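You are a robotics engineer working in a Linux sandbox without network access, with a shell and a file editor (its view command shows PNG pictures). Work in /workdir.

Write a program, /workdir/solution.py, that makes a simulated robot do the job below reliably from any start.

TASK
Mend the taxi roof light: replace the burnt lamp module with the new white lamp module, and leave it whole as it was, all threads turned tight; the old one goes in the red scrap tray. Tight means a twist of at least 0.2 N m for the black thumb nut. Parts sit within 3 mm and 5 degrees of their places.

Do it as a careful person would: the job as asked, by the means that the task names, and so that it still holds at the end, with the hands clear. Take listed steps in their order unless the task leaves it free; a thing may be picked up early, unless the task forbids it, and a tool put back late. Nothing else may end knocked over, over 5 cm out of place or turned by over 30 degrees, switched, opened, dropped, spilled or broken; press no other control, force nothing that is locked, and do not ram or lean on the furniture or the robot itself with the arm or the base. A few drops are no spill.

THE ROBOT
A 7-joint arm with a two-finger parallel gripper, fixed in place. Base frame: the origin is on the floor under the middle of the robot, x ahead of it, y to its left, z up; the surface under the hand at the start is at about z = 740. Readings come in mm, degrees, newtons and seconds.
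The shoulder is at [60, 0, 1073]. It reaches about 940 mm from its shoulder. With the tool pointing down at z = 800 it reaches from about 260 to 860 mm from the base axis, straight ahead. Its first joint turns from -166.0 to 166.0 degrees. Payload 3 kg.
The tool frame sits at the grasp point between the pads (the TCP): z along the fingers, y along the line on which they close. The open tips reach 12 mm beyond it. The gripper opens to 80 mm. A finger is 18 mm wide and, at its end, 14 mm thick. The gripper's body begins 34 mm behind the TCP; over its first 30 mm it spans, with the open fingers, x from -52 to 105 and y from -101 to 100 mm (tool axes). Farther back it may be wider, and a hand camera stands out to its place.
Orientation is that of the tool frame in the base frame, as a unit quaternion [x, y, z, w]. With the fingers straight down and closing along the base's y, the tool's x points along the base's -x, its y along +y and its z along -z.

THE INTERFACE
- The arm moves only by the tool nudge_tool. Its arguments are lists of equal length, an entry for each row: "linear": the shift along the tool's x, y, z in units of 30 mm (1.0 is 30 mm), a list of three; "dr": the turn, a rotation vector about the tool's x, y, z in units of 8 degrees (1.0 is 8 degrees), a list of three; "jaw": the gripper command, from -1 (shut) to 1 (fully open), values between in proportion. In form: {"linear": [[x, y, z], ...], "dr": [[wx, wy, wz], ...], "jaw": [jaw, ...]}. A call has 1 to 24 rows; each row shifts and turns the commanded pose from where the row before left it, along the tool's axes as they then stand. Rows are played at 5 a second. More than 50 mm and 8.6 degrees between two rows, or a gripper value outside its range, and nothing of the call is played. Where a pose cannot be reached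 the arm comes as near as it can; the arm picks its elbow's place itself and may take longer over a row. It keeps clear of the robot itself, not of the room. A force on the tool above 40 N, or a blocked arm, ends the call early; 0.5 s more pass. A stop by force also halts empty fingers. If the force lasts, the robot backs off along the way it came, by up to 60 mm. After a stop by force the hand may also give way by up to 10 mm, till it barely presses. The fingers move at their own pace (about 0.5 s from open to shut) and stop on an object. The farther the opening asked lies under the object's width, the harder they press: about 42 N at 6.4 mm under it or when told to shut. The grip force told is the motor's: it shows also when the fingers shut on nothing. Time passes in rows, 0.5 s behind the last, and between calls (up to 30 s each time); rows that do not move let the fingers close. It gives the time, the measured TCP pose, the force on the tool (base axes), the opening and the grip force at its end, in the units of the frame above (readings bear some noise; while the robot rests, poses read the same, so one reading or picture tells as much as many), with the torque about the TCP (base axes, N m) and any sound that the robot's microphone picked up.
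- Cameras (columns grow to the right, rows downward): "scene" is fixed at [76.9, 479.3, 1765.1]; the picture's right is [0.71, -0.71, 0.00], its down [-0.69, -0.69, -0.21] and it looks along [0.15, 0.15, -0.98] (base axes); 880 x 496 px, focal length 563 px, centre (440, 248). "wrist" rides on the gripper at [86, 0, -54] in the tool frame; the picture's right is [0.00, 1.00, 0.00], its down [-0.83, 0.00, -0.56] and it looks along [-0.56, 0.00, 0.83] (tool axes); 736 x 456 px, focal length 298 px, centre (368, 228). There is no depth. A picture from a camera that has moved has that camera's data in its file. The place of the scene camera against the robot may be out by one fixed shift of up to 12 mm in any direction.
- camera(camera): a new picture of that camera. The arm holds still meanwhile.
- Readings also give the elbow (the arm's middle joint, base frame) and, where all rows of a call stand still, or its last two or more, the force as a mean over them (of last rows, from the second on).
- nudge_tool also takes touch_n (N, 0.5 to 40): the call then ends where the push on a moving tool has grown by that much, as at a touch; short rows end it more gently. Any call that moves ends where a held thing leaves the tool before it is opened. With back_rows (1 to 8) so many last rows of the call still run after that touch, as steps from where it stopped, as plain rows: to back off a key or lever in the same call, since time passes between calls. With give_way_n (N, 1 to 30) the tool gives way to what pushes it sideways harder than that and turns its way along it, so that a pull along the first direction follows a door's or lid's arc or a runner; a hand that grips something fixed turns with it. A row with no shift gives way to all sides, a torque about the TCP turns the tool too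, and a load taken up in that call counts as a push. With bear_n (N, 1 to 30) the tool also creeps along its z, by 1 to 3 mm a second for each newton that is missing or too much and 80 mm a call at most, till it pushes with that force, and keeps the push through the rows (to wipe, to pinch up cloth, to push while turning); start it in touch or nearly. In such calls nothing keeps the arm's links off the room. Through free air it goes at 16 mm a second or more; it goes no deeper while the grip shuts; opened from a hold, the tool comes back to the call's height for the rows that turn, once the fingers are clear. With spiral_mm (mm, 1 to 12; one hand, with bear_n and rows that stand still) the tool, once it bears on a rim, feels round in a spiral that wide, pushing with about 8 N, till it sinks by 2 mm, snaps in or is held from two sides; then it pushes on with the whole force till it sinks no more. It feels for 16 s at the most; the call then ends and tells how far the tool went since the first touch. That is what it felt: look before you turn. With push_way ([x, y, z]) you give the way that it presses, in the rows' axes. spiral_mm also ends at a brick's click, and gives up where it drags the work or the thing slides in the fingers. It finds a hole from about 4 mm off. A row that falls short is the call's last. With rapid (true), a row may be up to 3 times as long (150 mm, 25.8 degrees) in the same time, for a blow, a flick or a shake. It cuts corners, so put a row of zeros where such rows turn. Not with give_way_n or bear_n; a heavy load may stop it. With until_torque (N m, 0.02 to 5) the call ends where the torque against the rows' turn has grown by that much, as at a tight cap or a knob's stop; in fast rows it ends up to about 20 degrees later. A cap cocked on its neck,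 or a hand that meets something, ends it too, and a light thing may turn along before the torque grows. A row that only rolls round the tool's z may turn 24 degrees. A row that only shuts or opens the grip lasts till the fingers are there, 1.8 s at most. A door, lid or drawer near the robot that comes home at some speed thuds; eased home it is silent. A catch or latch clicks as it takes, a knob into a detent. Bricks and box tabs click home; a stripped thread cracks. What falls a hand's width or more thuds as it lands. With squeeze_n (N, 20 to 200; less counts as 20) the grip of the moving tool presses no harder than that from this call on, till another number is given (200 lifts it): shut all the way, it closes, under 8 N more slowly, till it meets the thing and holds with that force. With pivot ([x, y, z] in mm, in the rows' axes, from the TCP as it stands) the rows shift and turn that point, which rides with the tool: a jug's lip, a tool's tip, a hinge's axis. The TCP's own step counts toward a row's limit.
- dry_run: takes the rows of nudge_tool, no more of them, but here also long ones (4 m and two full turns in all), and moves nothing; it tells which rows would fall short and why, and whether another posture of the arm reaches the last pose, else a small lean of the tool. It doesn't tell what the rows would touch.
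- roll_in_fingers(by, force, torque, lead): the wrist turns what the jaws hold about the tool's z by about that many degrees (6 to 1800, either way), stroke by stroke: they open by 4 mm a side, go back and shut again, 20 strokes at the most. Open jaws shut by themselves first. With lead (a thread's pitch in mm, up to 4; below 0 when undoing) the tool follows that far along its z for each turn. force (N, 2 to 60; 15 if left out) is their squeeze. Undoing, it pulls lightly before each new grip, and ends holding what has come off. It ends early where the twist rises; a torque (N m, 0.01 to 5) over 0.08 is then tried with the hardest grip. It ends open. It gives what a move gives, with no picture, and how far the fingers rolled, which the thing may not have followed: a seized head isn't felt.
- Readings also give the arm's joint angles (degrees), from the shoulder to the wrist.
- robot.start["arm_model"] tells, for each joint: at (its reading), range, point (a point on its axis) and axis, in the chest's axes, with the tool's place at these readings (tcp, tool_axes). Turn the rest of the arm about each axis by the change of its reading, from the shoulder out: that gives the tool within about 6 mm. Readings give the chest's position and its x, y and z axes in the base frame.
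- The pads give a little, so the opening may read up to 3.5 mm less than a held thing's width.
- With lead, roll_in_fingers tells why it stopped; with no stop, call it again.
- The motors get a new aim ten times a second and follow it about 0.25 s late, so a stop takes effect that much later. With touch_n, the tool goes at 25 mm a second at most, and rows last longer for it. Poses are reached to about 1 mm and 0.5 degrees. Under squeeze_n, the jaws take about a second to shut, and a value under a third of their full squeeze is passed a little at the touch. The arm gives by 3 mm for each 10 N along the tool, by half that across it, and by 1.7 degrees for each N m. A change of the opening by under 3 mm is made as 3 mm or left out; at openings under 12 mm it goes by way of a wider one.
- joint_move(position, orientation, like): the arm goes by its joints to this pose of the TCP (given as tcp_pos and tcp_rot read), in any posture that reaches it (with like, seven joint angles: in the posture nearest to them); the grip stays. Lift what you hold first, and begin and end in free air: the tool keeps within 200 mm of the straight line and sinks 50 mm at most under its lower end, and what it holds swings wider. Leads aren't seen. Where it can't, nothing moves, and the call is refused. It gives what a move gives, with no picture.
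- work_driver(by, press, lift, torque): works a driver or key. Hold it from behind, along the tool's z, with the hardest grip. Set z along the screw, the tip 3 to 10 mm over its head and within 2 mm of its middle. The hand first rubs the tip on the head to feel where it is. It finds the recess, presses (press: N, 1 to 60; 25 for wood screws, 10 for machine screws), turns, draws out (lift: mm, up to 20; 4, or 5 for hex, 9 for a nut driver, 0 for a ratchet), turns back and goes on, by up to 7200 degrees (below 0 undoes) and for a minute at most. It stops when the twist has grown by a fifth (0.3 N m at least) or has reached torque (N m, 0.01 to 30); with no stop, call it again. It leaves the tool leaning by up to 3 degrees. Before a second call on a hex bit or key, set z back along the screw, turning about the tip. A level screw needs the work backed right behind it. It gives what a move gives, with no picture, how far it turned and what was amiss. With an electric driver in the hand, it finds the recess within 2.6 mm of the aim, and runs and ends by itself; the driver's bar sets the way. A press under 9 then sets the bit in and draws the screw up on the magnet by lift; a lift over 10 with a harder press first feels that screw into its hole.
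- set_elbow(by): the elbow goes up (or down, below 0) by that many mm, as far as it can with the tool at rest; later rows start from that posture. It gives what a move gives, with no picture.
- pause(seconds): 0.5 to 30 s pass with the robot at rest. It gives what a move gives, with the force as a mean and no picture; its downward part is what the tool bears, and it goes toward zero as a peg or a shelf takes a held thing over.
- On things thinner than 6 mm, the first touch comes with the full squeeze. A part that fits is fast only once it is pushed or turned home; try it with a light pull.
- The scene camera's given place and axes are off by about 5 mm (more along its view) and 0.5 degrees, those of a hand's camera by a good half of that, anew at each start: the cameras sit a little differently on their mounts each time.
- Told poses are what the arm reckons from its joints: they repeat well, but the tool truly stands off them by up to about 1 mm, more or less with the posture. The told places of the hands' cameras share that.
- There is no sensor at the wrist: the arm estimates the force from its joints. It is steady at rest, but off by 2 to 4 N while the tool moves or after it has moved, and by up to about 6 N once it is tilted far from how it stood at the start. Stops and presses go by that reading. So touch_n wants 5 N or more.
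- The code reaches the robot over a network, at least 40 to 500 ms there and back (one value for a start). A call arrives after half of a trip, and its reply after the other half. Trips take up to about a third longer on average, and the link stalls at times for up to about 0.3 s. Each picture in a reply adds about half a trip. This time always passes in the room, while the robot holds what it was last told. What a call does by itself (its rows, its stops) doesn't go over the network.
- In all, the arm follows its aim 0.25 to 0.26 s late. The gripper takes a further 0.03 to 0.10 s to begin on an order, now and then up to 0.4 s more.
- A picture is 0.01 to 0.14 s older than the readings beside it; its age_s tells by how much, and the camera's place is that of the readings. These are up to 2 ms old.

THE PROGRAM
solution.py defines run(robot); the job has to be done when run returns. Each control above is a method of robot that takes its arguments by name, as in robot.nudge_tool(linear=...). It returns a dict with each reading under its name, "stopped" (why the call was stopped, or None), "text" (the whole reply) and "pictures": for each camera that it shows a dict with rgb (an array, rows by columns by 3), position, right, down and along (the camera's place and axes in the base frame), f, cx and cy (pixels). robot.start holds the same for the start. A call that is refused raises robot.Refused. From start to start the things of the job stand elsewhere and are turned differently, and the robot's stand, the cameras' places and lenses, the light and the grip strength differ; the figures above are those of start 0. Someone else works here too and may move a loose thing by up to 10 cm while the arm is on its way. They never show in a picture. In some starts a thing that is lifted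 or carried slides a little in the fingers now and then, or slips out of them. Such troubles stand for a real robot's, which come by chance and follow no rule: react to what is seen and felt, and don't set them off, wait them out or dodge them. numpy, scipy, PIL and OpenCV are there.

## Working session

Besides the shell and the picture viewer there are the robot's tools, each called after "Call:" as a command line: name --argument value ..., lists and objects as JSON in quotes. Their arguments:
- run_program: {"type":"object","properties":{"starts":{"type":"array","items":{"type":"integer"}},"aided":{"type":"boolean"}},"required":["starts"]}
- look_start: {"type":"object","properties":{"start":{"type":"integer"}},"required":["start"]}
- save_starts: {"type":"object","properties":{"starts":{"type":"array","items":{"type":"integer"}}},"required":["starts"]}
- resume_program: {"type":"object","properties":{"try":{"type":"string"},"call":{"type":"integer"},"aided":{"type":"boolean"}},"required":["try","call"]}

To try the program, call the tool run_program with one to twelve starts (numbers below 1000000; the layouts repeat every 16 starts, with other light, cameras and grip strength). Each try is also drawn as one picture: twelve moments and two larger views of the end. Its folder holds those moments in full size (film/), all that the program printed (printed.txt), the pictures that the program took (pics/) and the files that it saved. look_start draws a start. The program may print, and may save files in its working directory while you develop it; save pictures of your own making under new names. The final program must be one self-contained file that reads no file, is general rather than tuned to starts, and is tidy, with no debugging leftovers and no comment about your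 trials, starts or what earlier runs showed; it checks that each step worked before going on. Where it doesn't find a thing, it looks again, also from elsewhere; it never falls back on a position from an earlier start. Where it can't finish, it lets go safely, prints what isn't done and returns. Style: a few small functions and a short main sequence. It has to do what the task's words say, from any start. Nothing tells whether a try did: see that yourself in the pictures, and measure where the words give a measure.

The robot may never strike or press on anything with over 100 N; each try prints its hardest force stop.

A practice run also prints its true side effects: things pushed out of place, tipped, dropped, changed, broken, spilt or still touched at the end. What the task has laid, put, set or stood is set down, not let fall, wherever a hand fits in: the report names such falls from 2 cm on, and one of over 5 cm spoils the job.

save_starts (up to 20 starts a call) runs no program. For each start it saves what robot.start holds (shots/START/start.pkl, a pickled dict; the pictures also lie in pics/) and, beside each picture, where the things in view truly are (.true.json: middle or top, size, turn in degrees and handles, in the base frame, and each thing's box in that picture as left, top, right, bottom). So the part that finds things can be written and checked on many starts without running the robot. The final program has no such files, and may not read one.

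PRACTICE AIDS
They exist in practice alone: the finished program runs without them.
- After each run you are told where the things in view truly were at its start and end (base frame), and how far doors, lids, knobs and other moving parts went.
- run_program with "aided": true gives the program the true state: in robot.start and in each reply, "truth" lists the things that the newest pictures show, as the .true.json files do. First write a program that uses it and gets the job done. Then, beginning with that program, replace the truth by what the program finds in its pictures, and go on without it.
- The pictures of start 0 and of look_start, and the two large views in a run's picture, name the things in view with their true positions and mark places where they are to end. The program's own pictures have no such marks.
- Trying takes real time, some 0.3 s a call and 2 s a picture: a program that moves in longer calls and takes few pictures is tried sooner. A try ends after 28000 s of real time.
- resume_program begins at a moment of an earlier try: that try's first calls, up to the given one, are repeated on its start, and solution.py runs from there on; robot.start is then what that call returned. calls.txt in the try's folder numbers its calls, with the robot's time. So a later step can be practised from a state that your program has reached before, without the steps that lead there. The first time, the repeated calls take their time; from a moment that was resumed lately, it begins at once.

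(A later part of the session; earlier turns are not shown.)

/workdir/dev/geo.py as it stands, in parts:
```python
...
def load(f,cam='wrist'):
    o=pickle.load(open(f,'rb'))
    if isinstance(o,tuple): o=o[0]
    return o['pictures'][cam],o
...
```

```bash
cd /workdir/dev; cat p6*; cat dbg.py ed.py
```

```text
# ---------------------------------------------------------------- handling parts

def grips(bench, part, any_way=True, apart_from=()):
    """The easiest grips on a part where it lies: the tool's pose, the width between the jaws, how odd the grip is.
    With `any_way` the hand may also lean, for more reach, and take a module by its ends."""
    turns = [0] if part is bench.hood else range(0, 360, part.period)
    options = [(part.at @ pose(yaw=turn) @ part.grip, part.width, 0) for turn in turns]
    if any_way and part.shape is MODULE:
        options += [(part.at @ tool_pose((0, 0, 12), turn, lean) @ pose(z=-7), 45.5 if turn % 180 else part.width, 1 + abs(lean) / 5)
                    for lean in (0, 10, -10, 18, -18, 24, -24, 32) for turn in range(0, 360, 90)]

    def strains(option):
        tool, width, oddness = option
        yield oddness + abs(wrist_turn(tool)) / 1000
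        yield from bench.strains(tool, width + 16, [part, *apart_from], spare_reach=20)

    return easiest(options, strains, slack=4)


def approach(bench, tool, opening):
    """Bring the open fingers down around something."""
    arm = bench.arm
    arm.jaws(opening)
    bench.travel(shifted(tool, z=35))
    if not arm.move(tool, 5, touch_n=14):
        raise Trouble("the fingers met something on their way down")
    arm.settle(tool)


def shut(bench, part, width):
    bench.arm.jaws(0)
    if abs(bench.arm.width - width) > 3:
        raise Trouble(f"the jaws did not get hold of the {part.name}")


def lift(bench, part, by=35.0):
    """Raise a part that the jaws have just shut on."""
    part.put(aligned(part.at, yaw_of(bench.arm.at), part.period), bench.arm)
    if not bench.arm.rise(by, 6):
        raise Trouble(f"the {part.name} could not be lifted")


def pick(bench, part, any_way=False):
    """Take a part from the table, after a fresh look at it."""
    measure(bench, part, yaw_of(grips(bench, part)[0][0]))
    tool, width, _ = grips(bench, part, any_way)[0]
    approach(bench, tool, width + 18)
    shut(bench, part, width)
    lift(bench, part)


def check_hold(bench, part, view):
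    """Measure how the part sits in the fingers now."""
    if bench.arm.width < 10:
        raise Trouble(f"the {part.name} slipped out of the fingers")
    freedom = (0 if part is bench.hood else 3, 0.3, 3, 15 if part.shape is NUT else 0.3, 5, 0)
    at, share = fit(part, part.at, [view], freedom, (12, 8, 5, 3, 2))
    if share > 0.6:
        part.put(at, bench.arm)
    return share > 0.6


def tool_for(part, target):
    """The pose of the tool that brings a held part to the target."""
    return target @ np.linalg.inv(part.offset)


def lower(bench, part, target, entry=0.0):
    """Lower a held part to its target, lined up from `entry` above it on. Returns how far above it stopped."""
    arm, tool = bench.arm, tool_for(part, target)
    for height in (10, 6, 4, 2.5):
        if not arm.move(shifted(tool, z=entry + height), 5, touch_n=14):
            raise Trouble(f"the {part.name} met something on its way down")
    arm.move(shifted(tool, z=-2), 1.5, touch_n=12)
    return arm.at[2, 3] - tool[2, 3]


def release(bench, part, at, holder=None):
    bench.arm.jaws(bench.arm.width + 14)
    part.put(at, holder)
    bench.arm.rise(40)


def free_spot(bench, part, keep_clear):
    """The nearest bare place for a part that the hand can reach and that leaves the given room free."""
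    grip = np.linalg.inv(part.offset) if part is bench.held else part.grip
    here, yaw = place_of(part.at), yaw_of(part.at)
    turns = {turn: pose(yaw=yaw + turn) for turn in range(-180, 180, 10 if part is bench.hood else 30)}
    places = CELLS[::3, ::3][bench.table.gaps[0][::3, ::3] > 35]
    places = places[np.linalg.norm((places - SHOULDER)[:, :2], axis=1) < 760]
    options = sorted((distance + abs(turn), turn, index)
                     for index, distance in enumerate(np.linalg.norm(places - here, axis=1)) for turn in turns)
    margin = 15 if part is bench.hood else 30

    def strains(option):
        effort, turn, index = option
        yield effort / 50
        at = turns[turn].copy()
        at[:3, 3] = places[index]
        points = apply(at, part.shape.cloud)
        yield 5 * (margin - bench.table.support(points))
        yield from (5 * (10 - max(part.shape.distance(at, way) for way in ways)) for ways in keep_clear)
        yield 5 * (margin - bench.clearance(points, [part]))
        yield from bench.strains(at @ grip, part.width + 18, [part])
        if part.shape is MODULE:
            again = aligned(at, azimuth(places[index]) + WRIST_MIDDLE, 180) @ part.grip
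            yield from bench.strains(again, part.width + 18, [part])

    _, turn, index = easiest(options, strains)[0]
    return shifted(turns[turn], *places[index])


def work_room(bench):
    """The room that the hand needs while the hood is off: for each errand, the ways of doing it."""
    errands = [[bench.base.at @ pose(x, 0, DECK) @ bench.new.grip] for x in SOCKETS]
    errands.append([at @ bench.old.grip for at in tray_places(bench, [bench.hood])])
    if bench.new.holder is None:
        errands.append([tool for tool, _, _ in grips(bench, bench.new, apart_from=[bench.hood])])
    return [[hand_points(tool, 60) for tool in ways] for ways in errands]


def park(bench, part):
    """Set a held part down on the table, out of the way of the work."""
    keep_clear = [] if part.shape is MODULE else work_room(bench)
    if part.shape is NUT:
        keep_clear.append([apply(free_spot(bench, bench.hood, keep_clear), HOOD.cloud * (1.1, 1.6, 1))])
    target = free_spot(bench, part, keep_clear)
    bench.travel(shifted(tool_for(part, target), z=25))
    check_hold(bench, part, bench.view())
    if lower(bench, part, target) > 6:
        raise Trouble(f"the {part.name} did not come down on the table")
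    release(bench, part, target)


# ---------------------------------------------------------------- the light as a whole

def working_place(bench):
    """The nearest place for the light where the hand can turn both nuts."""
    start = bench.base.at
    shifts = range(-180, 181, 15)
    options = sorted((np.linalg.norm([x, y, 4 * turn]), x, y, turn) for x in shifts for y in shifts for turn in range(-24, 25, 8))

    def strains(option):
        effort, x, y, turn = option
        yield effort / 30 + 10 * (effort > 0)
        tools = [start @ pose(x, y, 0, turn) @ bench.seats[nut] @ pose(yaw=roll) @ nut.grip
                 for nut in bench.nuts for roll in (-STROKE, STROKE)]
        yield from (30 - reach_left(tool) for tool in tools)
        for share, margin in ((1, 30), (0.66, 10), (0.33, 10)) if effort else ():
            points = apply(start @ pose(share * x, share * y, 0, share * turn), BASE.cloud)
            yield 20 * (10 - bench.table.support(points))
            yield 200 * (1 - bench.clearance(points, bench.light) / margin)
        for tool in tools:
            yield from bench.strains(tool, 36, bench.light, spare_reach=35)

    _, x, y, turn = easiest(options, strains)[0]
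    return start @ pose(x, y, 0, turn)


def slide_light(bench, goal):
    """Take the closed light by its hood and slide it over the table, bearing part of its weight."""
    arm, hood = bench.arm, bench.hood
    approach(bench, hood.at @ hood.grip, 70)
    shut(bench, hood, hood.width)
    arm.rise(6, 2)
    grip = relative(bench.base.at, arm.at)
    arm.move(goal @ grip, 6)
    reached = arm.at @ np.linalg.inv(grip)
    bench.base.put(pose(*place_of(reached)[:2], TABLE, yaw_of(reached)))
    arm.rise(-6, 2)
    arm.jaws(70)
    arm.rise(40)


def move_light(bench, goal):
    for _ in range(3):
        measure(bench, bench.base)
        distance, angle = apart(bench.base.at, goal)
        if distance < 3 and angle < 2:
            return
        slide_light(bench, goal)
    raise Trouble("the light did not slide to its place")


def bring_light_near(bench):
    move_light(bench, working_place(bench))


def return_light(bench):
    move_light(bench, bench.home)


# ---------------------------------------------------------------- the thumb nuts

STROKE = 21.0                    # the hand can roll this far either way beside the hood
THREAD = 6.0                     # the length of thread that holds, at 1 mm a turn
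STROKES_A_TURN = 10              # each stroke takes the ten-sided nut on by one side


def over_nut(bench, nut, raised=0.0, roll=0.0):
    return bench.seat(nut) @ pose(z=raised, yaw=roll) @ nut.grip


def spin(bench, nut, way, strokes):
    """Turn a free-running nut stroke by stroke: up for way = 1, down for way = -1."""
    arm, rest = bench.arm, np.eye(4)
    forth, back = pose(yaw=-way * STROKE), pose(yaw=way * STROKE)
    stroke = [(rest, 23), (forth, 23), (forth, 23), (rest, 33), (back, 33), (back, 33)]
    for _ in range(strokes // 4):
        raised = relative(bench.seat(nut), nut.at)[2, 3]
        if not (arm.move(over_nut(bench, nut, raised, -way * STROKE)) and arm.play(stroke * 4)):
            raise Trouble("the hand was stopped while turning a nut")
        nut.put(shifted(bench.seat(nut), z=np.clip(raised + way * 4 / STROKES_A_TURN, 0, THREAD)), bench.base)


def reach_for_nut(bench, nut):
    measure(bench, bench.base)
    approach(bench, nut.at @ nut.grip, 36)


def comes_off(bench, nut):
    """Pull lightly at the nut. If the thread still holds it, let go again."""
    arm = bench.arm
    tool = over_nut(bench, nut, THREAD, STROKE - 3)
    arm.move(tool)
    shut(bench, nut, nut.width)
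    height, force = arm.at[2, 3], arm.reading["ft_force"][2]
    arm.rise(5, 2)
    if arm.at[2, 3] - height > 3.5 and force - arm.reading["ft_force"][2] < 5:
        nut.put(arm.at @ np.linalg.inv(nut.grip))
        return True
    arm.rise(-5, 2)
    arm.jaws(33)
    return False


def remove_nut(bench, nut):
    if nut.holder is bench.base:
        review(bench)
        reach_for_nut(bench, nut)
        spin(bench, nut, 1, round((THREAD - relative(bench.seat(nut), nut.at)[2, 3]) * STROKES_A_TURN))
        for _ in range(10):
            spin(bench, nut, 1, 4)
            if comes_off(bench, nut):
                break
        else:
            raise Trouble("a nut does not come off its stud")
        lift(bench, nut, 20)
        park(bench, nut)


def tighten(bench, nut):
    """Turn on with a feel for the twist, till it has risen to a firm one twice running."""
    arm, firm = bench.arm, 0
    for _ in range(40):
        arm.move(over_nut(bench, nut, 0, 18))
        arm.reading = bench.robot.roll_in_fingers(by=36, force=25, torque=0.35, lead=1)
        arm.opening = arm.width
        firm = firm + 1 if "torque asked" in str(arm.reading["stopped"]) else 0
        if firm == 2:
            return
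    raise Trouble("a nut does not get tight")


def refit_nut(bench, nut):
    if nut.holder is not bench.base:
        pick(bench, nut)
        measure(bench, bench.base)
        target = shifted(bench.seat(nut), z=THREAD)
        bench.travel(shifted(tool_for(nut, target), z=25))
        if not check_hold(bench, nut, bench.view()):
            raise Trouble("the nut sits badly in the fingers")
        nut.put(nut.at @ pose(yaw=yaw_of(bench.arm.at) - yaw_of(nut.at)), bench.arm)
        if lower(bench, nut, target, entry=7) > 3:
            raise Trouble("the nut did not go onto its stud")
        release(bench, nut, target, bench.base)
    reach_for_nut(bench, nut)
    spin(bench, nut, -1, round(relative(bench.seat(nut), nut.at)[2, 3] * STROKES_A_TURN) - 4)
    tighten(bench, nut)
    nut.put(bench.seat(nut), bench.base)
    bench.arm.rise(40)


# ---------------------------------------------------------------- the hood and the modules

def remove_hood(bench):
    hood = bench.hood
    if hood.holder is bench.base:
        review(bench)
        measure(bench, bench.base)
        approach(bench, hood.at @ hood.grip, 64)
        shut(bench, hood, hood.width)
        lift(bench, hood)
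        park(bench, hood)


def refit_hood(bench):
    hood = bench.hood
    measure(bench, bench.base)
    pick(bench, hood)
    target = bench.seat(hood)
    bench.travel(shifted(tool_for(hood, target), z=35))
    if not check_hold(bench, hood, bench.view()):
        raise Trouble("the hood sits badly in the fingers")
    if lower(bench, hood, target, entry=18) > 3:
        raise Trouble("the hood did not go over the studs")
    release(bench, hood, target, bench.base)


def find_burnt(bench):
    """The burnt module is the dark one of the three."""
    views = measure(bench, bench.base)
    brightness = []
    for x in SOCKETS:
        top = apply(bench.base.at, cloud((x - 20, -6, DECK + 15), (x + 20, 6, DECK + 15), 3))
        brightness.append(np.median(views[-1].sample(views[-1].image[..., 1], top)))
    darkest, second, _ = np.argsort(brightness)
    if brightness[darkest] > 0.7 * brightness[second]:
        raise Trouble("no module looks burnt")
    bench.seats[bench.old] = bench.seats[bench.new] = pose(SOCKETS[darkest], 0, DECK)
    bench.old.put(bench.seat(bench.old), bench.base)


def tray_places(bench, apart_from=()):
    options = [(np.hypot(x, y), bench.tray.at @ pose(x, y, 4, turn))
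               for x in (0, -15, 15) for y in (0, -25, 25) for turn in range(0, 360, 90)]

    def strains(option):
        tool = option[1] @ bench.old.grip
        yield option[0] / 5 + abs(wrist_turn(tool)) / 1000
        yield from bench.strains(tool, 32, [bench.tray, *apart_from], spare_reach=20)

    return [at for _, at in easiest(options, strains, slack=6)]


def scrap_burnt(bench):
    old, tray = bench.old, bench.tray
    measure(bench, tray, yaw_of(tray_places(bench)[0]))
    if old.holder is bench.base:
        measure(bench, bench.base)
        approach(bench, old.at @ old.grip, 32)
        shut(bench, old, old.width)
        lift(bench, old)
    else:
        pick(bench, old, any_way=True)
    measure(bench, tray, yaw_of(tray_places(bench)[0]))
    target = tray_places(bench)[0]
    bench.travel(shifted(tool_for(old, target), z=45))
    check_hold(bench, old, bench.view())
    if lower(bench, old, target) > 6:
        raise Trouble("the burnt module did not come down in the tray")
    release(bench, old, target, tray)


def press_home(bench, part):
    """Push till the module clicks in, and try it with a light pull."""
    arm = bench.arm
    arm.rise(-13, 1, touch_n=26)
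    if not arm.sounds:
        raise Trouble(f"the {part.name} did not click in")


def fit_new(bench):
    new, arm = bench.new, bench.arm
    measure(bench, new, yaw_of(grips(bench, new)[0][0]))
    if grips(bench, new)[0][2]:
        pick(bench, new, any_way=True)
        park(bench, new)
    measure(bench, bench.base)
    pick(bench, new)
    view = bench.view_from(shifted(tool_for(new, bench.seat(new)), z=55))
    at, share = fit(bench.base, bench.base.at, [view], (3, 3, 1, 1, 0, 0))
    if share < 0.7 or not check_hold(bench, new, view):
        raise Trouble("the module or its socket is not where it should be")
    bench.base.put(at)
    arm.sounds = ""
    if lower(bench, new, bench.seat(new), entry=RIM) > 2.8:
        raise Trouble("the module did not go into its socket")
    press_home(bench, new)
    release(bench, new, bench.seat(new), bench.base)
    bench.base.put(shifted(at, z=TABLE - at[2, 3]))


# ---------------------------------------------------------------- the job

def let_go(bench):
    """Set down what the hand holds, and draw it back."""
    arm, held = bench.arm, bench.held
    if held and arm.width > 10:
        arm.rise(40, 6)
        park(bench, held)
        return
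    if held:
        held.put(pose(*place_of(held.at)[:2], TABLE, yaw_of(held.at)))
    arm.jaws(min(arm.width + 14, 80))
    arm.rise(40)


def attempt(bench, step, *parts):
    """Do a step, beginning it again if something goes wrong. True if it got done."""
    for tried in range(4):
        try:
            if tried:
                let_go(bench)
            step(bench, *parts)
            return True
        except (Trouble, bench.robot.Refused) as trouble:
            print(f"{step.__name__}: {trouble}")
    return False


def withdraw(bench):
    bench.overview(azimuth(place_of(bench.base.at)))


def run(robot):
    bench = Bench(robot)
    steps = [(survey,), (bring_light_near,), *((remove_nut, nut) for nut in bench.nuts), (remove_hood,),
             (find_burnt,), (scrap_burnt,), (fit_new,),
             (refit_hood,), *((refit_nut, nut) for nut in bench.nuts), (return_light,), (withdraw,)]
    for done, step in enumerate(steps):
        if not attempt(bench, *step):
            attempt(bench, let_go)
            print("Not done:", ", ".join(left[0].__name__.replace("_", " ") for left in steps[done:]))
            return
    print("The light is mended.")


# ======== development harness (not part of the final file)
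import pickle as _pk, time as _tm, traceback as _tb
np.set_printoptions(precision=2,suppress=True,linewidth=250)
_L=open('log.txt','w'); _S={'n':0,'clock':0,'pic':0,'truth':[],'depth':0}
def six(T): return np.r_[T[:3,3],Rotation.from_matrix(T[:3,:3]).as_euler('ZYX',degrees=True)]
def _log(*a): print(f"{_S['n']:4d} {_S['clock']:6.1f}",' '*_S['depth'],*a,file=_L,flush=True)
class _R:
    def __init__(s,r): s.r=r; s.start=r.start; s.Refused=r.Refused
    def __getattr__(s,name):
        def call(**kw):
            _S['n']+=1; o=getattr(s.r,name)(**kw); _S['clock']=o.get('clock',_S['clock'])
            if name=='camera':
                _S['pic']+=1; _S['truth']=[t for t in o.get('truth',[]) if 'centre' in t]
            ex={k:v for k,v in o.items() if (k in('stopped','heard','fingers rolled') or 'reach' in k or 'touch' in k or 'lef' in k) and v}
            if ex or name=='roll_in_fingers': _log('  *',name,ex,o.get('tcp_pos'),'F',o.get('ft_force'),'w',o.get('gripper_width'))
            return o
        return call
def _short(x):
    if isinstance(x,Part): return x.name
    if isinstance(x,np.ndarray) and x.shape==(4,4): return str(six(x))
    if isinstance(x,(float,np.floating)): return f'{x:.2f}'
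    if isinstance(x,(int,bool,str,np.bool_)): return str(x)
    return ''
def _trace(name):
    f=globals()[name]
    def g(*a,**k):
        _log(name,*[_short(x) for x in a[1:]]); _S['depth']+=1; t=_tm.process_time()
        try: r=f(*a,**k)
        except Exception as e:
            if not hasattr(e,'seen'): e.seen=1; _log('!!',name,repr(e))
            raise
        finally: _S['depth']-=1
        if _short(r) or name in('shut','press_home','lift'):
            o=a[0].arm.reading; _log(' =',name,_short(r),o['tcp_pos'],'F',o['ft_force'],'w',o['gripper_width'],o['grip_force'],f'cpu{_tm.process_time()-t:.0f}')
        return r
    g.__name__=name; globals()[name]=g
for _n in 'survey calibrate search measure review pick shut lift check_hold lower release free_spot park working_place slide_light bring_light_near return_light spin comes_off remove_nut tighten refit_nut remove_hood refit_hood find_burnt scrap_burnt press_home fit_new let_go withdraw inspect pull_out recover_fallen'.split():
    if _n in globals(): _trace(_n)
_fit=fit
_TN={"light's base":'base','hood':'hood','thumb nut':'nut','new module':'white','burnt module':'burnt','scrap tray':'tray'}
def fit(part,guess,views,freedom,searches=(8,5,3,2),**k):
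    at,q=_fit(part,guess,views,freedom,searches,**k)
    if searches!=(4,3,2):
        c=apply(at,part.shape.middle); T=[t for t in _S['truth'] if _TN[part.name] in t['name']]; e=''
        if T: t=min(T,key=lambda t:np.linalg.norm(t['centre']-c)); e=f"truth-est {(t['centre']-c).round(1)} {wrap(t['yaw']-yaw_of(at),part.period):.1f} tilt {t['tilt']}"
        _log(' fit',part.name,f'{q:.2f}','d',six(relative(guess,at)),'v',[getattr(v,'k',0) for v in views],e)
        _F.append((_S['n'],part.name,at,[getattr(v,'k',0) for v in views]))
    return at,q
_V={};_F=[]
_view=Bench.view
def _v(self,camera='wrist'):
    v=_view(self,camera); v.k=_S['n']
    _V[v.k]=dict(cam=v.camera,f=v.focal,c=v.centre,kind=camera,pic=_S['pic'],truth=_S['truth'],tool=self.arm.at,screens=[(getattr(p,'name',p),s[1]) for p,s in v.screens.items()]); return v
Bench.view=_v
_run=run
def run(robot):
    try: _run(_R(robot))
    finally:
        _pk.dump((_V,_F),open('views.pkl','wb')); _log('cpu',_tm.process_time())
import re
def sub(f,a,b):
    f='/workdir/dev/'+f+'.py'; s=open(f).read(); assert s.count(a)==1,(s.count(a),a); open(f,'w').write(s.replace(a,b))
def fn(f,name,new):
    """replace a def/class (any indentation) by new text; empty text removes it"""
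    f='/workdir/dev/'+f+'.py'; L=open(f).read().split('\n')
    i=[k for k,l in enumerate(L) if re.match(r'\s*(def|class) '+name+r'\b',l)]; assert len(i)==1,(name,i); i=i[0]
    ind=len(L[i])-len(L[i].lstrip()); j=i+1
    while j<len(L) and (not L[j].strip() or len(L[j])-len(L[j].lstrip())>ind): j+=1
    if new.strip():
        while not L[j-1].strip(): j-=1
    open(f,'w').write('\n'.join(L[:i]+(new.strip('\n').split('\n') if new.strip() else [])+L[j:]))
```

```bash
cd /workdir/runs; ls; ls 013_start0; grep -n -A45 "fit_new" 013_start0/log.txt | cut -c1-230 | head -80; cat 013_start0/printed.txt
```

```text
002_start0
003_start0
004_start0
005_start0
006_start6
007_start6
008_start6
009_start6
011_start16
011_start17
011_start18
011_start19
011_start20
011_start21
011_start22
011_start23
012_start24
012_start25
012_start26
012_start27
012_start28
012_start29
012_start30
012_start31
013_start0
013_start14
013_start6
calls.txt
film
film.png
log.txt
pics
printed.txt
solution.py
views.pkl
107: 241  503.0  fit_new
108- 241  503.0   measure new module -81.96
109- 245  509.6     fit new module 1.00 d [ 2.75  2.37  0.   -1.18  0.    0.  ] v [245] truth-est [ 0.7  0.5 -1.3] 0.1 tilt 0
110- 245  509.6   pick new module
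111- 245  509.6    measure new module -83.14
112- 247  510.9      fit new module 1.00 d [-0.17 -0.38  0.    0.    0.    0.  ] v [247] truth-est [ 0.8  0.9 -1.3] 0.1 tilt 0
113- 256  521.0    shut new module 45.50
114- 257  522.2     !! shut Trouble('the jaws did not get hold of the new module')
115- 257  522.2  let_go
116: 259  524.9  fit_new
117- 259  524.9   measure new module -83.14
118- 262  527.2     fit new module 0.04 d [-6.59 -4.25  0.    1.85  0.    0.  ] v [262] truth-est [-23.2  65.9  -1.3] -4.7 tilt 0
119- 262  527.2    search new module  
120- 266  530.2     = search [-29.84 879.34 740.     4.53   0.     0.  ] [6.1, 758.2, 1053.4] F [-0.4, 2.0, 0.9] w 14.0 0.0 cpu0
121- 269  534.0     fit new module 1.00 d [ 0.58 -0.17  0.   -0.91  0.    0.  ] v [269] truth-est [ 0.2  0.8 -1.3] 0.4 tilt 0
122: 269  534.0   !! fit_new Trouble("it is out of the arm's reach")
123- 269  534.0  let_go
124: 271  536.9  fit_new
125: 271  536.9   !! fit_new Trouble("it is out of the arm's reach")
126- 271  536.9  let_go
127: 273  539.5  fit_new
128: 273  539.5   !! fit_new Trouble("it is out of the arm's reach")
129- 273  539.5  let_go
130- 275  542.2  cpu 15.532475205
fit_new: the jaws did not get hold of the new module
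fit_new: it is out of the arm's reach
fit_new: it is out of the arm's reach
fit_new: it is out of the arm's reach
Not done: fit new, refit hood, refit nut, refit nut, return light, withdraw
```

```bash
cd /workdir/runs; tail -20 013_start14/log.txt | cut -c1-330; grep -n -A45 "fit_new" 013_start14/log.txt | cut -c1-230 | head -60
```

```text
 516 1125.4      * roll_in_fingers {'stopped': 'the twist at the wrist rose to the torque asked for', 'fingers rolled': 19.0} [435.1, 661.8, 781.2] F [-2.1, -1.8, 1.9] w 42.2
 517 1127.0  return_light
 517 1127.0   measure light's base
 522 1132.2     fit light's base 0.96 d [ 0.59 -0.51  0.   -0.14  0.    0.  ] v [520, 522] truth-est [-0.6  0.6  0. ] -0.3 tilt 0
 522 1132.2   slide_light [327.36 724.07 740.     1.63   0.     0.  ]
 531 1141.3    shut hood 46
 532 1142.8     = shut  [298.4, 677.3, 805.0] F [-2.1, -0.1, -0.8] w 45.8 38.2 cpu0
 537 1152.5   measure light's base
 542 1156.8     fit light's base 1.00 d [-1.22 -0.09  0.   -0.07  0.    0.  ] v [540, 542] truth-est [-0.5  0.5  0. ] 0.5 tilt 0
 542 1156.8  withdraw
 543 1158.8     * nudge_tool {'out of reach, approached as far as the arm can': 'row 5 (row 5: the arm is stretched; short by 22.0 mm and 0.0 degrees)'} [423.1, 700.1, 1029.9] F [0.0, -2.7, -0.5] w 69.8
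 543 1158.8   !! withdraw Trouble('the arm was stopped on its way')
 543 1158.8  let_go
 545 1160.5     * nudge_tool {'out of reach, approached as far as the arm can': 'row 2 (row 2: the arm is stretched; short by 9.0 mm and 0.0 degrees)'} [421.8, 698.5, 1037.8] F [-0.8, -1.7, -0.4] w 79.8
 545 1160.5  withdraw
 547 1164.2     * nudge_tool {'out of reach, approached as far as the arm can': 'row 1 (row 1: joint 4 at its end (1 is at the shoulder); short by 9.0 mm and 2.0 degrees)'} [412.7, 685.4, 1053.6] F [-0.6, -0.6, 0.9] w 79.8
 547 1164.2   !! withdraw Trouble('the arm was stopped on its way')
 547 1164.2  let_go
 549 1166.7  withdraw
 553 1171.4  cpu 31.956158608
110: 253  519.3  fit_new
111- 253  519.3   measure new module 63.82
112- 256  522.6     fit new module 1.00 d [-4.33  0.66  0.    0.02  0.    0.  ] v [256] truth-est [ 0.8 -0.3 -1.3] 0.2 tilt 0
113- 256  522.6   pick new module
114- 256  522.6    measure new module 63.83
115- 258  523.6      fit new module 1.00 d [ 0.45 -1.29  0.   -0.01  0.    0.  ] v [258] truth-est [-0.5 -0.1 -1.3] 0.2 tilt 0
116- 267  532.8    shut new module 17.50
117- 268  533.7     = shut  [212.2, 847.9, 757.7] F [-1.3, -4.8, -0.9] w 17.2 37.9 cpu0
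118- 268  533.7    lift new module
119- 269  535.5     = lift  [212.2, 847.6, 792.8] F [0.7, -1.6, -2.8] w 17.2 38.2 cpu0
120- 269  535.5   park new module
121- 269  535.5    free_spot new module 
122- 269  535.5     = free_spot [540.   405.   740.    33.92   0.     0.  ] [212.2, 847.6, 792.8] F [0.7, -1.6, -2.8] w 17.2 38.2 cpu3
123- 273  545.3    check_hold new module 
124- 273  545.3      fit new module 0.97 d [-0.18  0.41 -0.34 -0.09 -0.23  0.  ] v [273] truth-est [-0.9  0.4 -1.1] 0.2 tilt 0
125- 273  545.3     = check_hold True [536.7, 403.8, 782.8] F [-0.8, -3.1, 0.1] w 17.2 37.6 cpu0
126- 273  545.3    lower new module [540.   405.   740.    33.92   0.     0.  ]
127- 278  550.0     = lower -0.15 [536.8, 403.2, 757.9] F [0.2, -3.0, 5.0] w 17.2 37.4 cpu0
128- 278  550.0    release new module [540.   405.   740.    33.92   0.     0.  ]
129- 280  552.5   measure light's base
130- 285  558.9     fit light's base 0.95 d [-0.06 -0.56  0.   -0.1   0.    0.  ] v [283, 285] truth-est [-0.2  0.3  0. ] 0.3 tilt 0
131- 285  558.9   pick new module
132- 285  558.9    measure new module -146.08
133- 288  564.6      fit new module 0.98 d [-0.49  0.14  0.    0.25  0.    0.  ] v [288] truth-est [ 0.5  0.2 -1.3] -0.2 tilt 0
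134- 296  572.2    shut new module 17.50
135- 297  573.2     = shut  [539.5, 404.7, 759.3] F [-0.4, -2.5, -0.6] w 17.2 37.5 cpu0
136- 297  573.2    lift new module
137- 298  575.0     = lift  [539.5, 404.5, 793.9] F [-0.1, -3.5, -1.0] w 17.2 38.6 cpu0
138- 301  580.3    fit light's base 1.00 d [-0.16  0.32 -0.08 -0.15  0.    0.  ] v [301] truth-est [-0.1 -0.   0.1] 0.5 tilt 0
139- 301  580.3   check_hold new module 
140- 301  580.3     fit new module 0.99 d [-0.12  0.3  -0.18 -0.08  0.14 -0.  ] v [301] truth-est [ 0.3  0.2 -0.2] 0.4 tilt 0
141- 301  580.3    = check_hold True [298.9, 676.6, 828.4] F [-2.6, -4.2, -0.9] w 17.2 37.4 cpu0
142- 301  580.3   lower new module [299.06 678.04 753.92  -6.5    0.     0.  ]
143- 306  587.2    = lower 1.29 [299.6, 678.2, 774.7] F [-2.5, -2.9, 5.8] w 17.2 37.9 cpu0
144- 306  587.2   press_home new module
145- 307  591.0      * nudge_tool {'stopped': "stopped in row 14: the force on the tool changed by as much as was asked; the commanded pose now lies on the row's line, as far along as the tool got", 'heard': 'snap'} [299.2, 677.9,
146- 307  591.0    = press_home  [299.2, 677.9, 773.5] F [-0.9, -3.4, 3.8] w 17.2 37.9 cpu0
147- 307  591.0   release new module [299.06 678.04 753.92  -6.5    0.     0.  ] light's base
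148- 309  593.6  refit_hood
149- 309  593.6   measure light's base
150- 314  598.1     fit light's base 0.97 d [ 0.27 -0.01  0.    0.15  0.    0.  ] v [312, 314] truth-est [-0.3  0.   0. ] 0.3 tilt 0
151- 314  598.1   pick hood
152- 314  598.1    measure hood -26.45
153- 318  602.8      fit hood 0.93 d [-0.08  0.07  0.    0.18  0.    0.  ] v [316, 318] truth-est [ 0.  -0.1  0. ] 0.3 tilt 0
154- 327  611.8    shut hood 46
155- 328  613.2     = shut  [315.8, 494.7, 790.6] F [-1.8, -0.7, -0.6] w 46.0 38.5 cpu0
```

```bash
cd /workdir/runs/013_start0; sed -n 243,264p calls.txt | cut -c1-260; ls pics | tail -14; python3 -c "
import pickle,numpy as np
V,F=pickle.load(open('views.pkl','rb'))
for k in V:
    T=[t for t in V[k]['truth'] if 'white' in t['name']]
    print(k,V[k]['pic'],V[k]['kind'],[(t['centre'],t['yaw']) for t in T])
" | tail -14
```

```text
243 508.1 s nudge_tool
244 509.6 s nudge_tool
245 509.8 s camera
246 510.9 s nudge_tool
247 511.0 s camera
248 512.6 s nudge_tool
249 513.8 s nudge_tool
250 514.8 s nudge_tool
251 516.9 s nudge_tool
252 517.7 s nudge_tool
253 518.6 s nudge_tool
254 519.4 s nudge_tool
255 520.2 s nudge_tool
256 521.0 s nudge_tool
257 522.2 s nudge_tool
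258 523.3 s nudge_tool
259 524.9 s nudge_tool
260 525.9 s nudge_tool
261 527.2 s nudge_tool
262 527.3 s camera
263 529.3 s nudge_tool
264 530.2 s nudge_tool
271_wrist.json
271_wrist.png
283_wrist.json
283_wrist.png
285_wrist.json
285_wrist.png
300_wrist.json
300_wrist.png
304_wrist.json
304_wrist.png
305_scene.json
305_scene.png
308_wrist.json
308_wrist.png
198 30 wrist [([197.0, 678.0, 762.0], -85.0), ([1.0, 820.0, 747.0], -173.0), ([209.0, 550.0, 762.0], -85.0)]
208 31 wrist [([197.0, 678.0, 762.0], -85.0), ([1.0, 820.0, 747.0], -173.0)]
210 32 wrist [([197.0, 678.0, 762.0], -85.0), ([1.0, 820.0, 747.0], -173.0), ([209.0, 550.0, 762.0], -85.0)]
213 33 wrist [([1.0, 820.0, 747.0], -173.0)]
216 34 wrist [([197.0, 678.0, 762.0], -85.0), ([1.0, 820.0, 747.0], -173.0)]
218 35 wrist [([197.0, 678.0, 762.0], -85.0), ([1.0, 820.0, 747.0], -173.0), ([209.0, 550.0, 762.0], -85.0)]
232 36 wrist [([1.0, 820.0, 747.0], -173.0)]
234 37 wrist [([1.0, 820.0, 747.0], -173.0)]
245 38 wrist [([1.0, 820.0, 747.0], -173.0)]
247 39 wrist [([1.0, 820.0, 747.0], -173.0)]
262 40 wrist [([-29.0, 880.0, 747.0], -176.0)]
265 41 wrist [([197.0, 678.0, 762.0], -85.0), ([-29.0, 880.0, 747.0], -176.0)]
266 42 scene [([197.0, 678.0, 762.0], -85.0), ([-29.0, 880.0, 747.0], -176.0), ([209.0, 550.0, 762.0], -85.0)]
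269 43 wrist [([197.0, 678.0, 762.0], -85.0), ([-29.0, 880.0, 747.0], -176.0), ([209.0, 550.0, 762.0], -85.0)]
```

```bash
cd /workdir/runs/013_start0; ls film; python3 -c "
from PIL import Image
ims=[Image.open('pics/'+n+'_wrist.png') for n in ('285','300','308')]+[Image.open('pics/305_scene.png').resize((736,415))]
W=Image.new('RGB',(1472,912))
for i,m in enumerate(ims): W.paste(m,((i%2)*736,(i//2)*456))
W.save('/workdir/dev/m.png')"
```

```text
00_0s.png
01_12s.png
02_38s.png
03_70s.png
04_99s.png
05_134s.png
06_169s.png
07_222s.png
08_280s.png
09_395s.png
10_476s.png
11_542s.png
```

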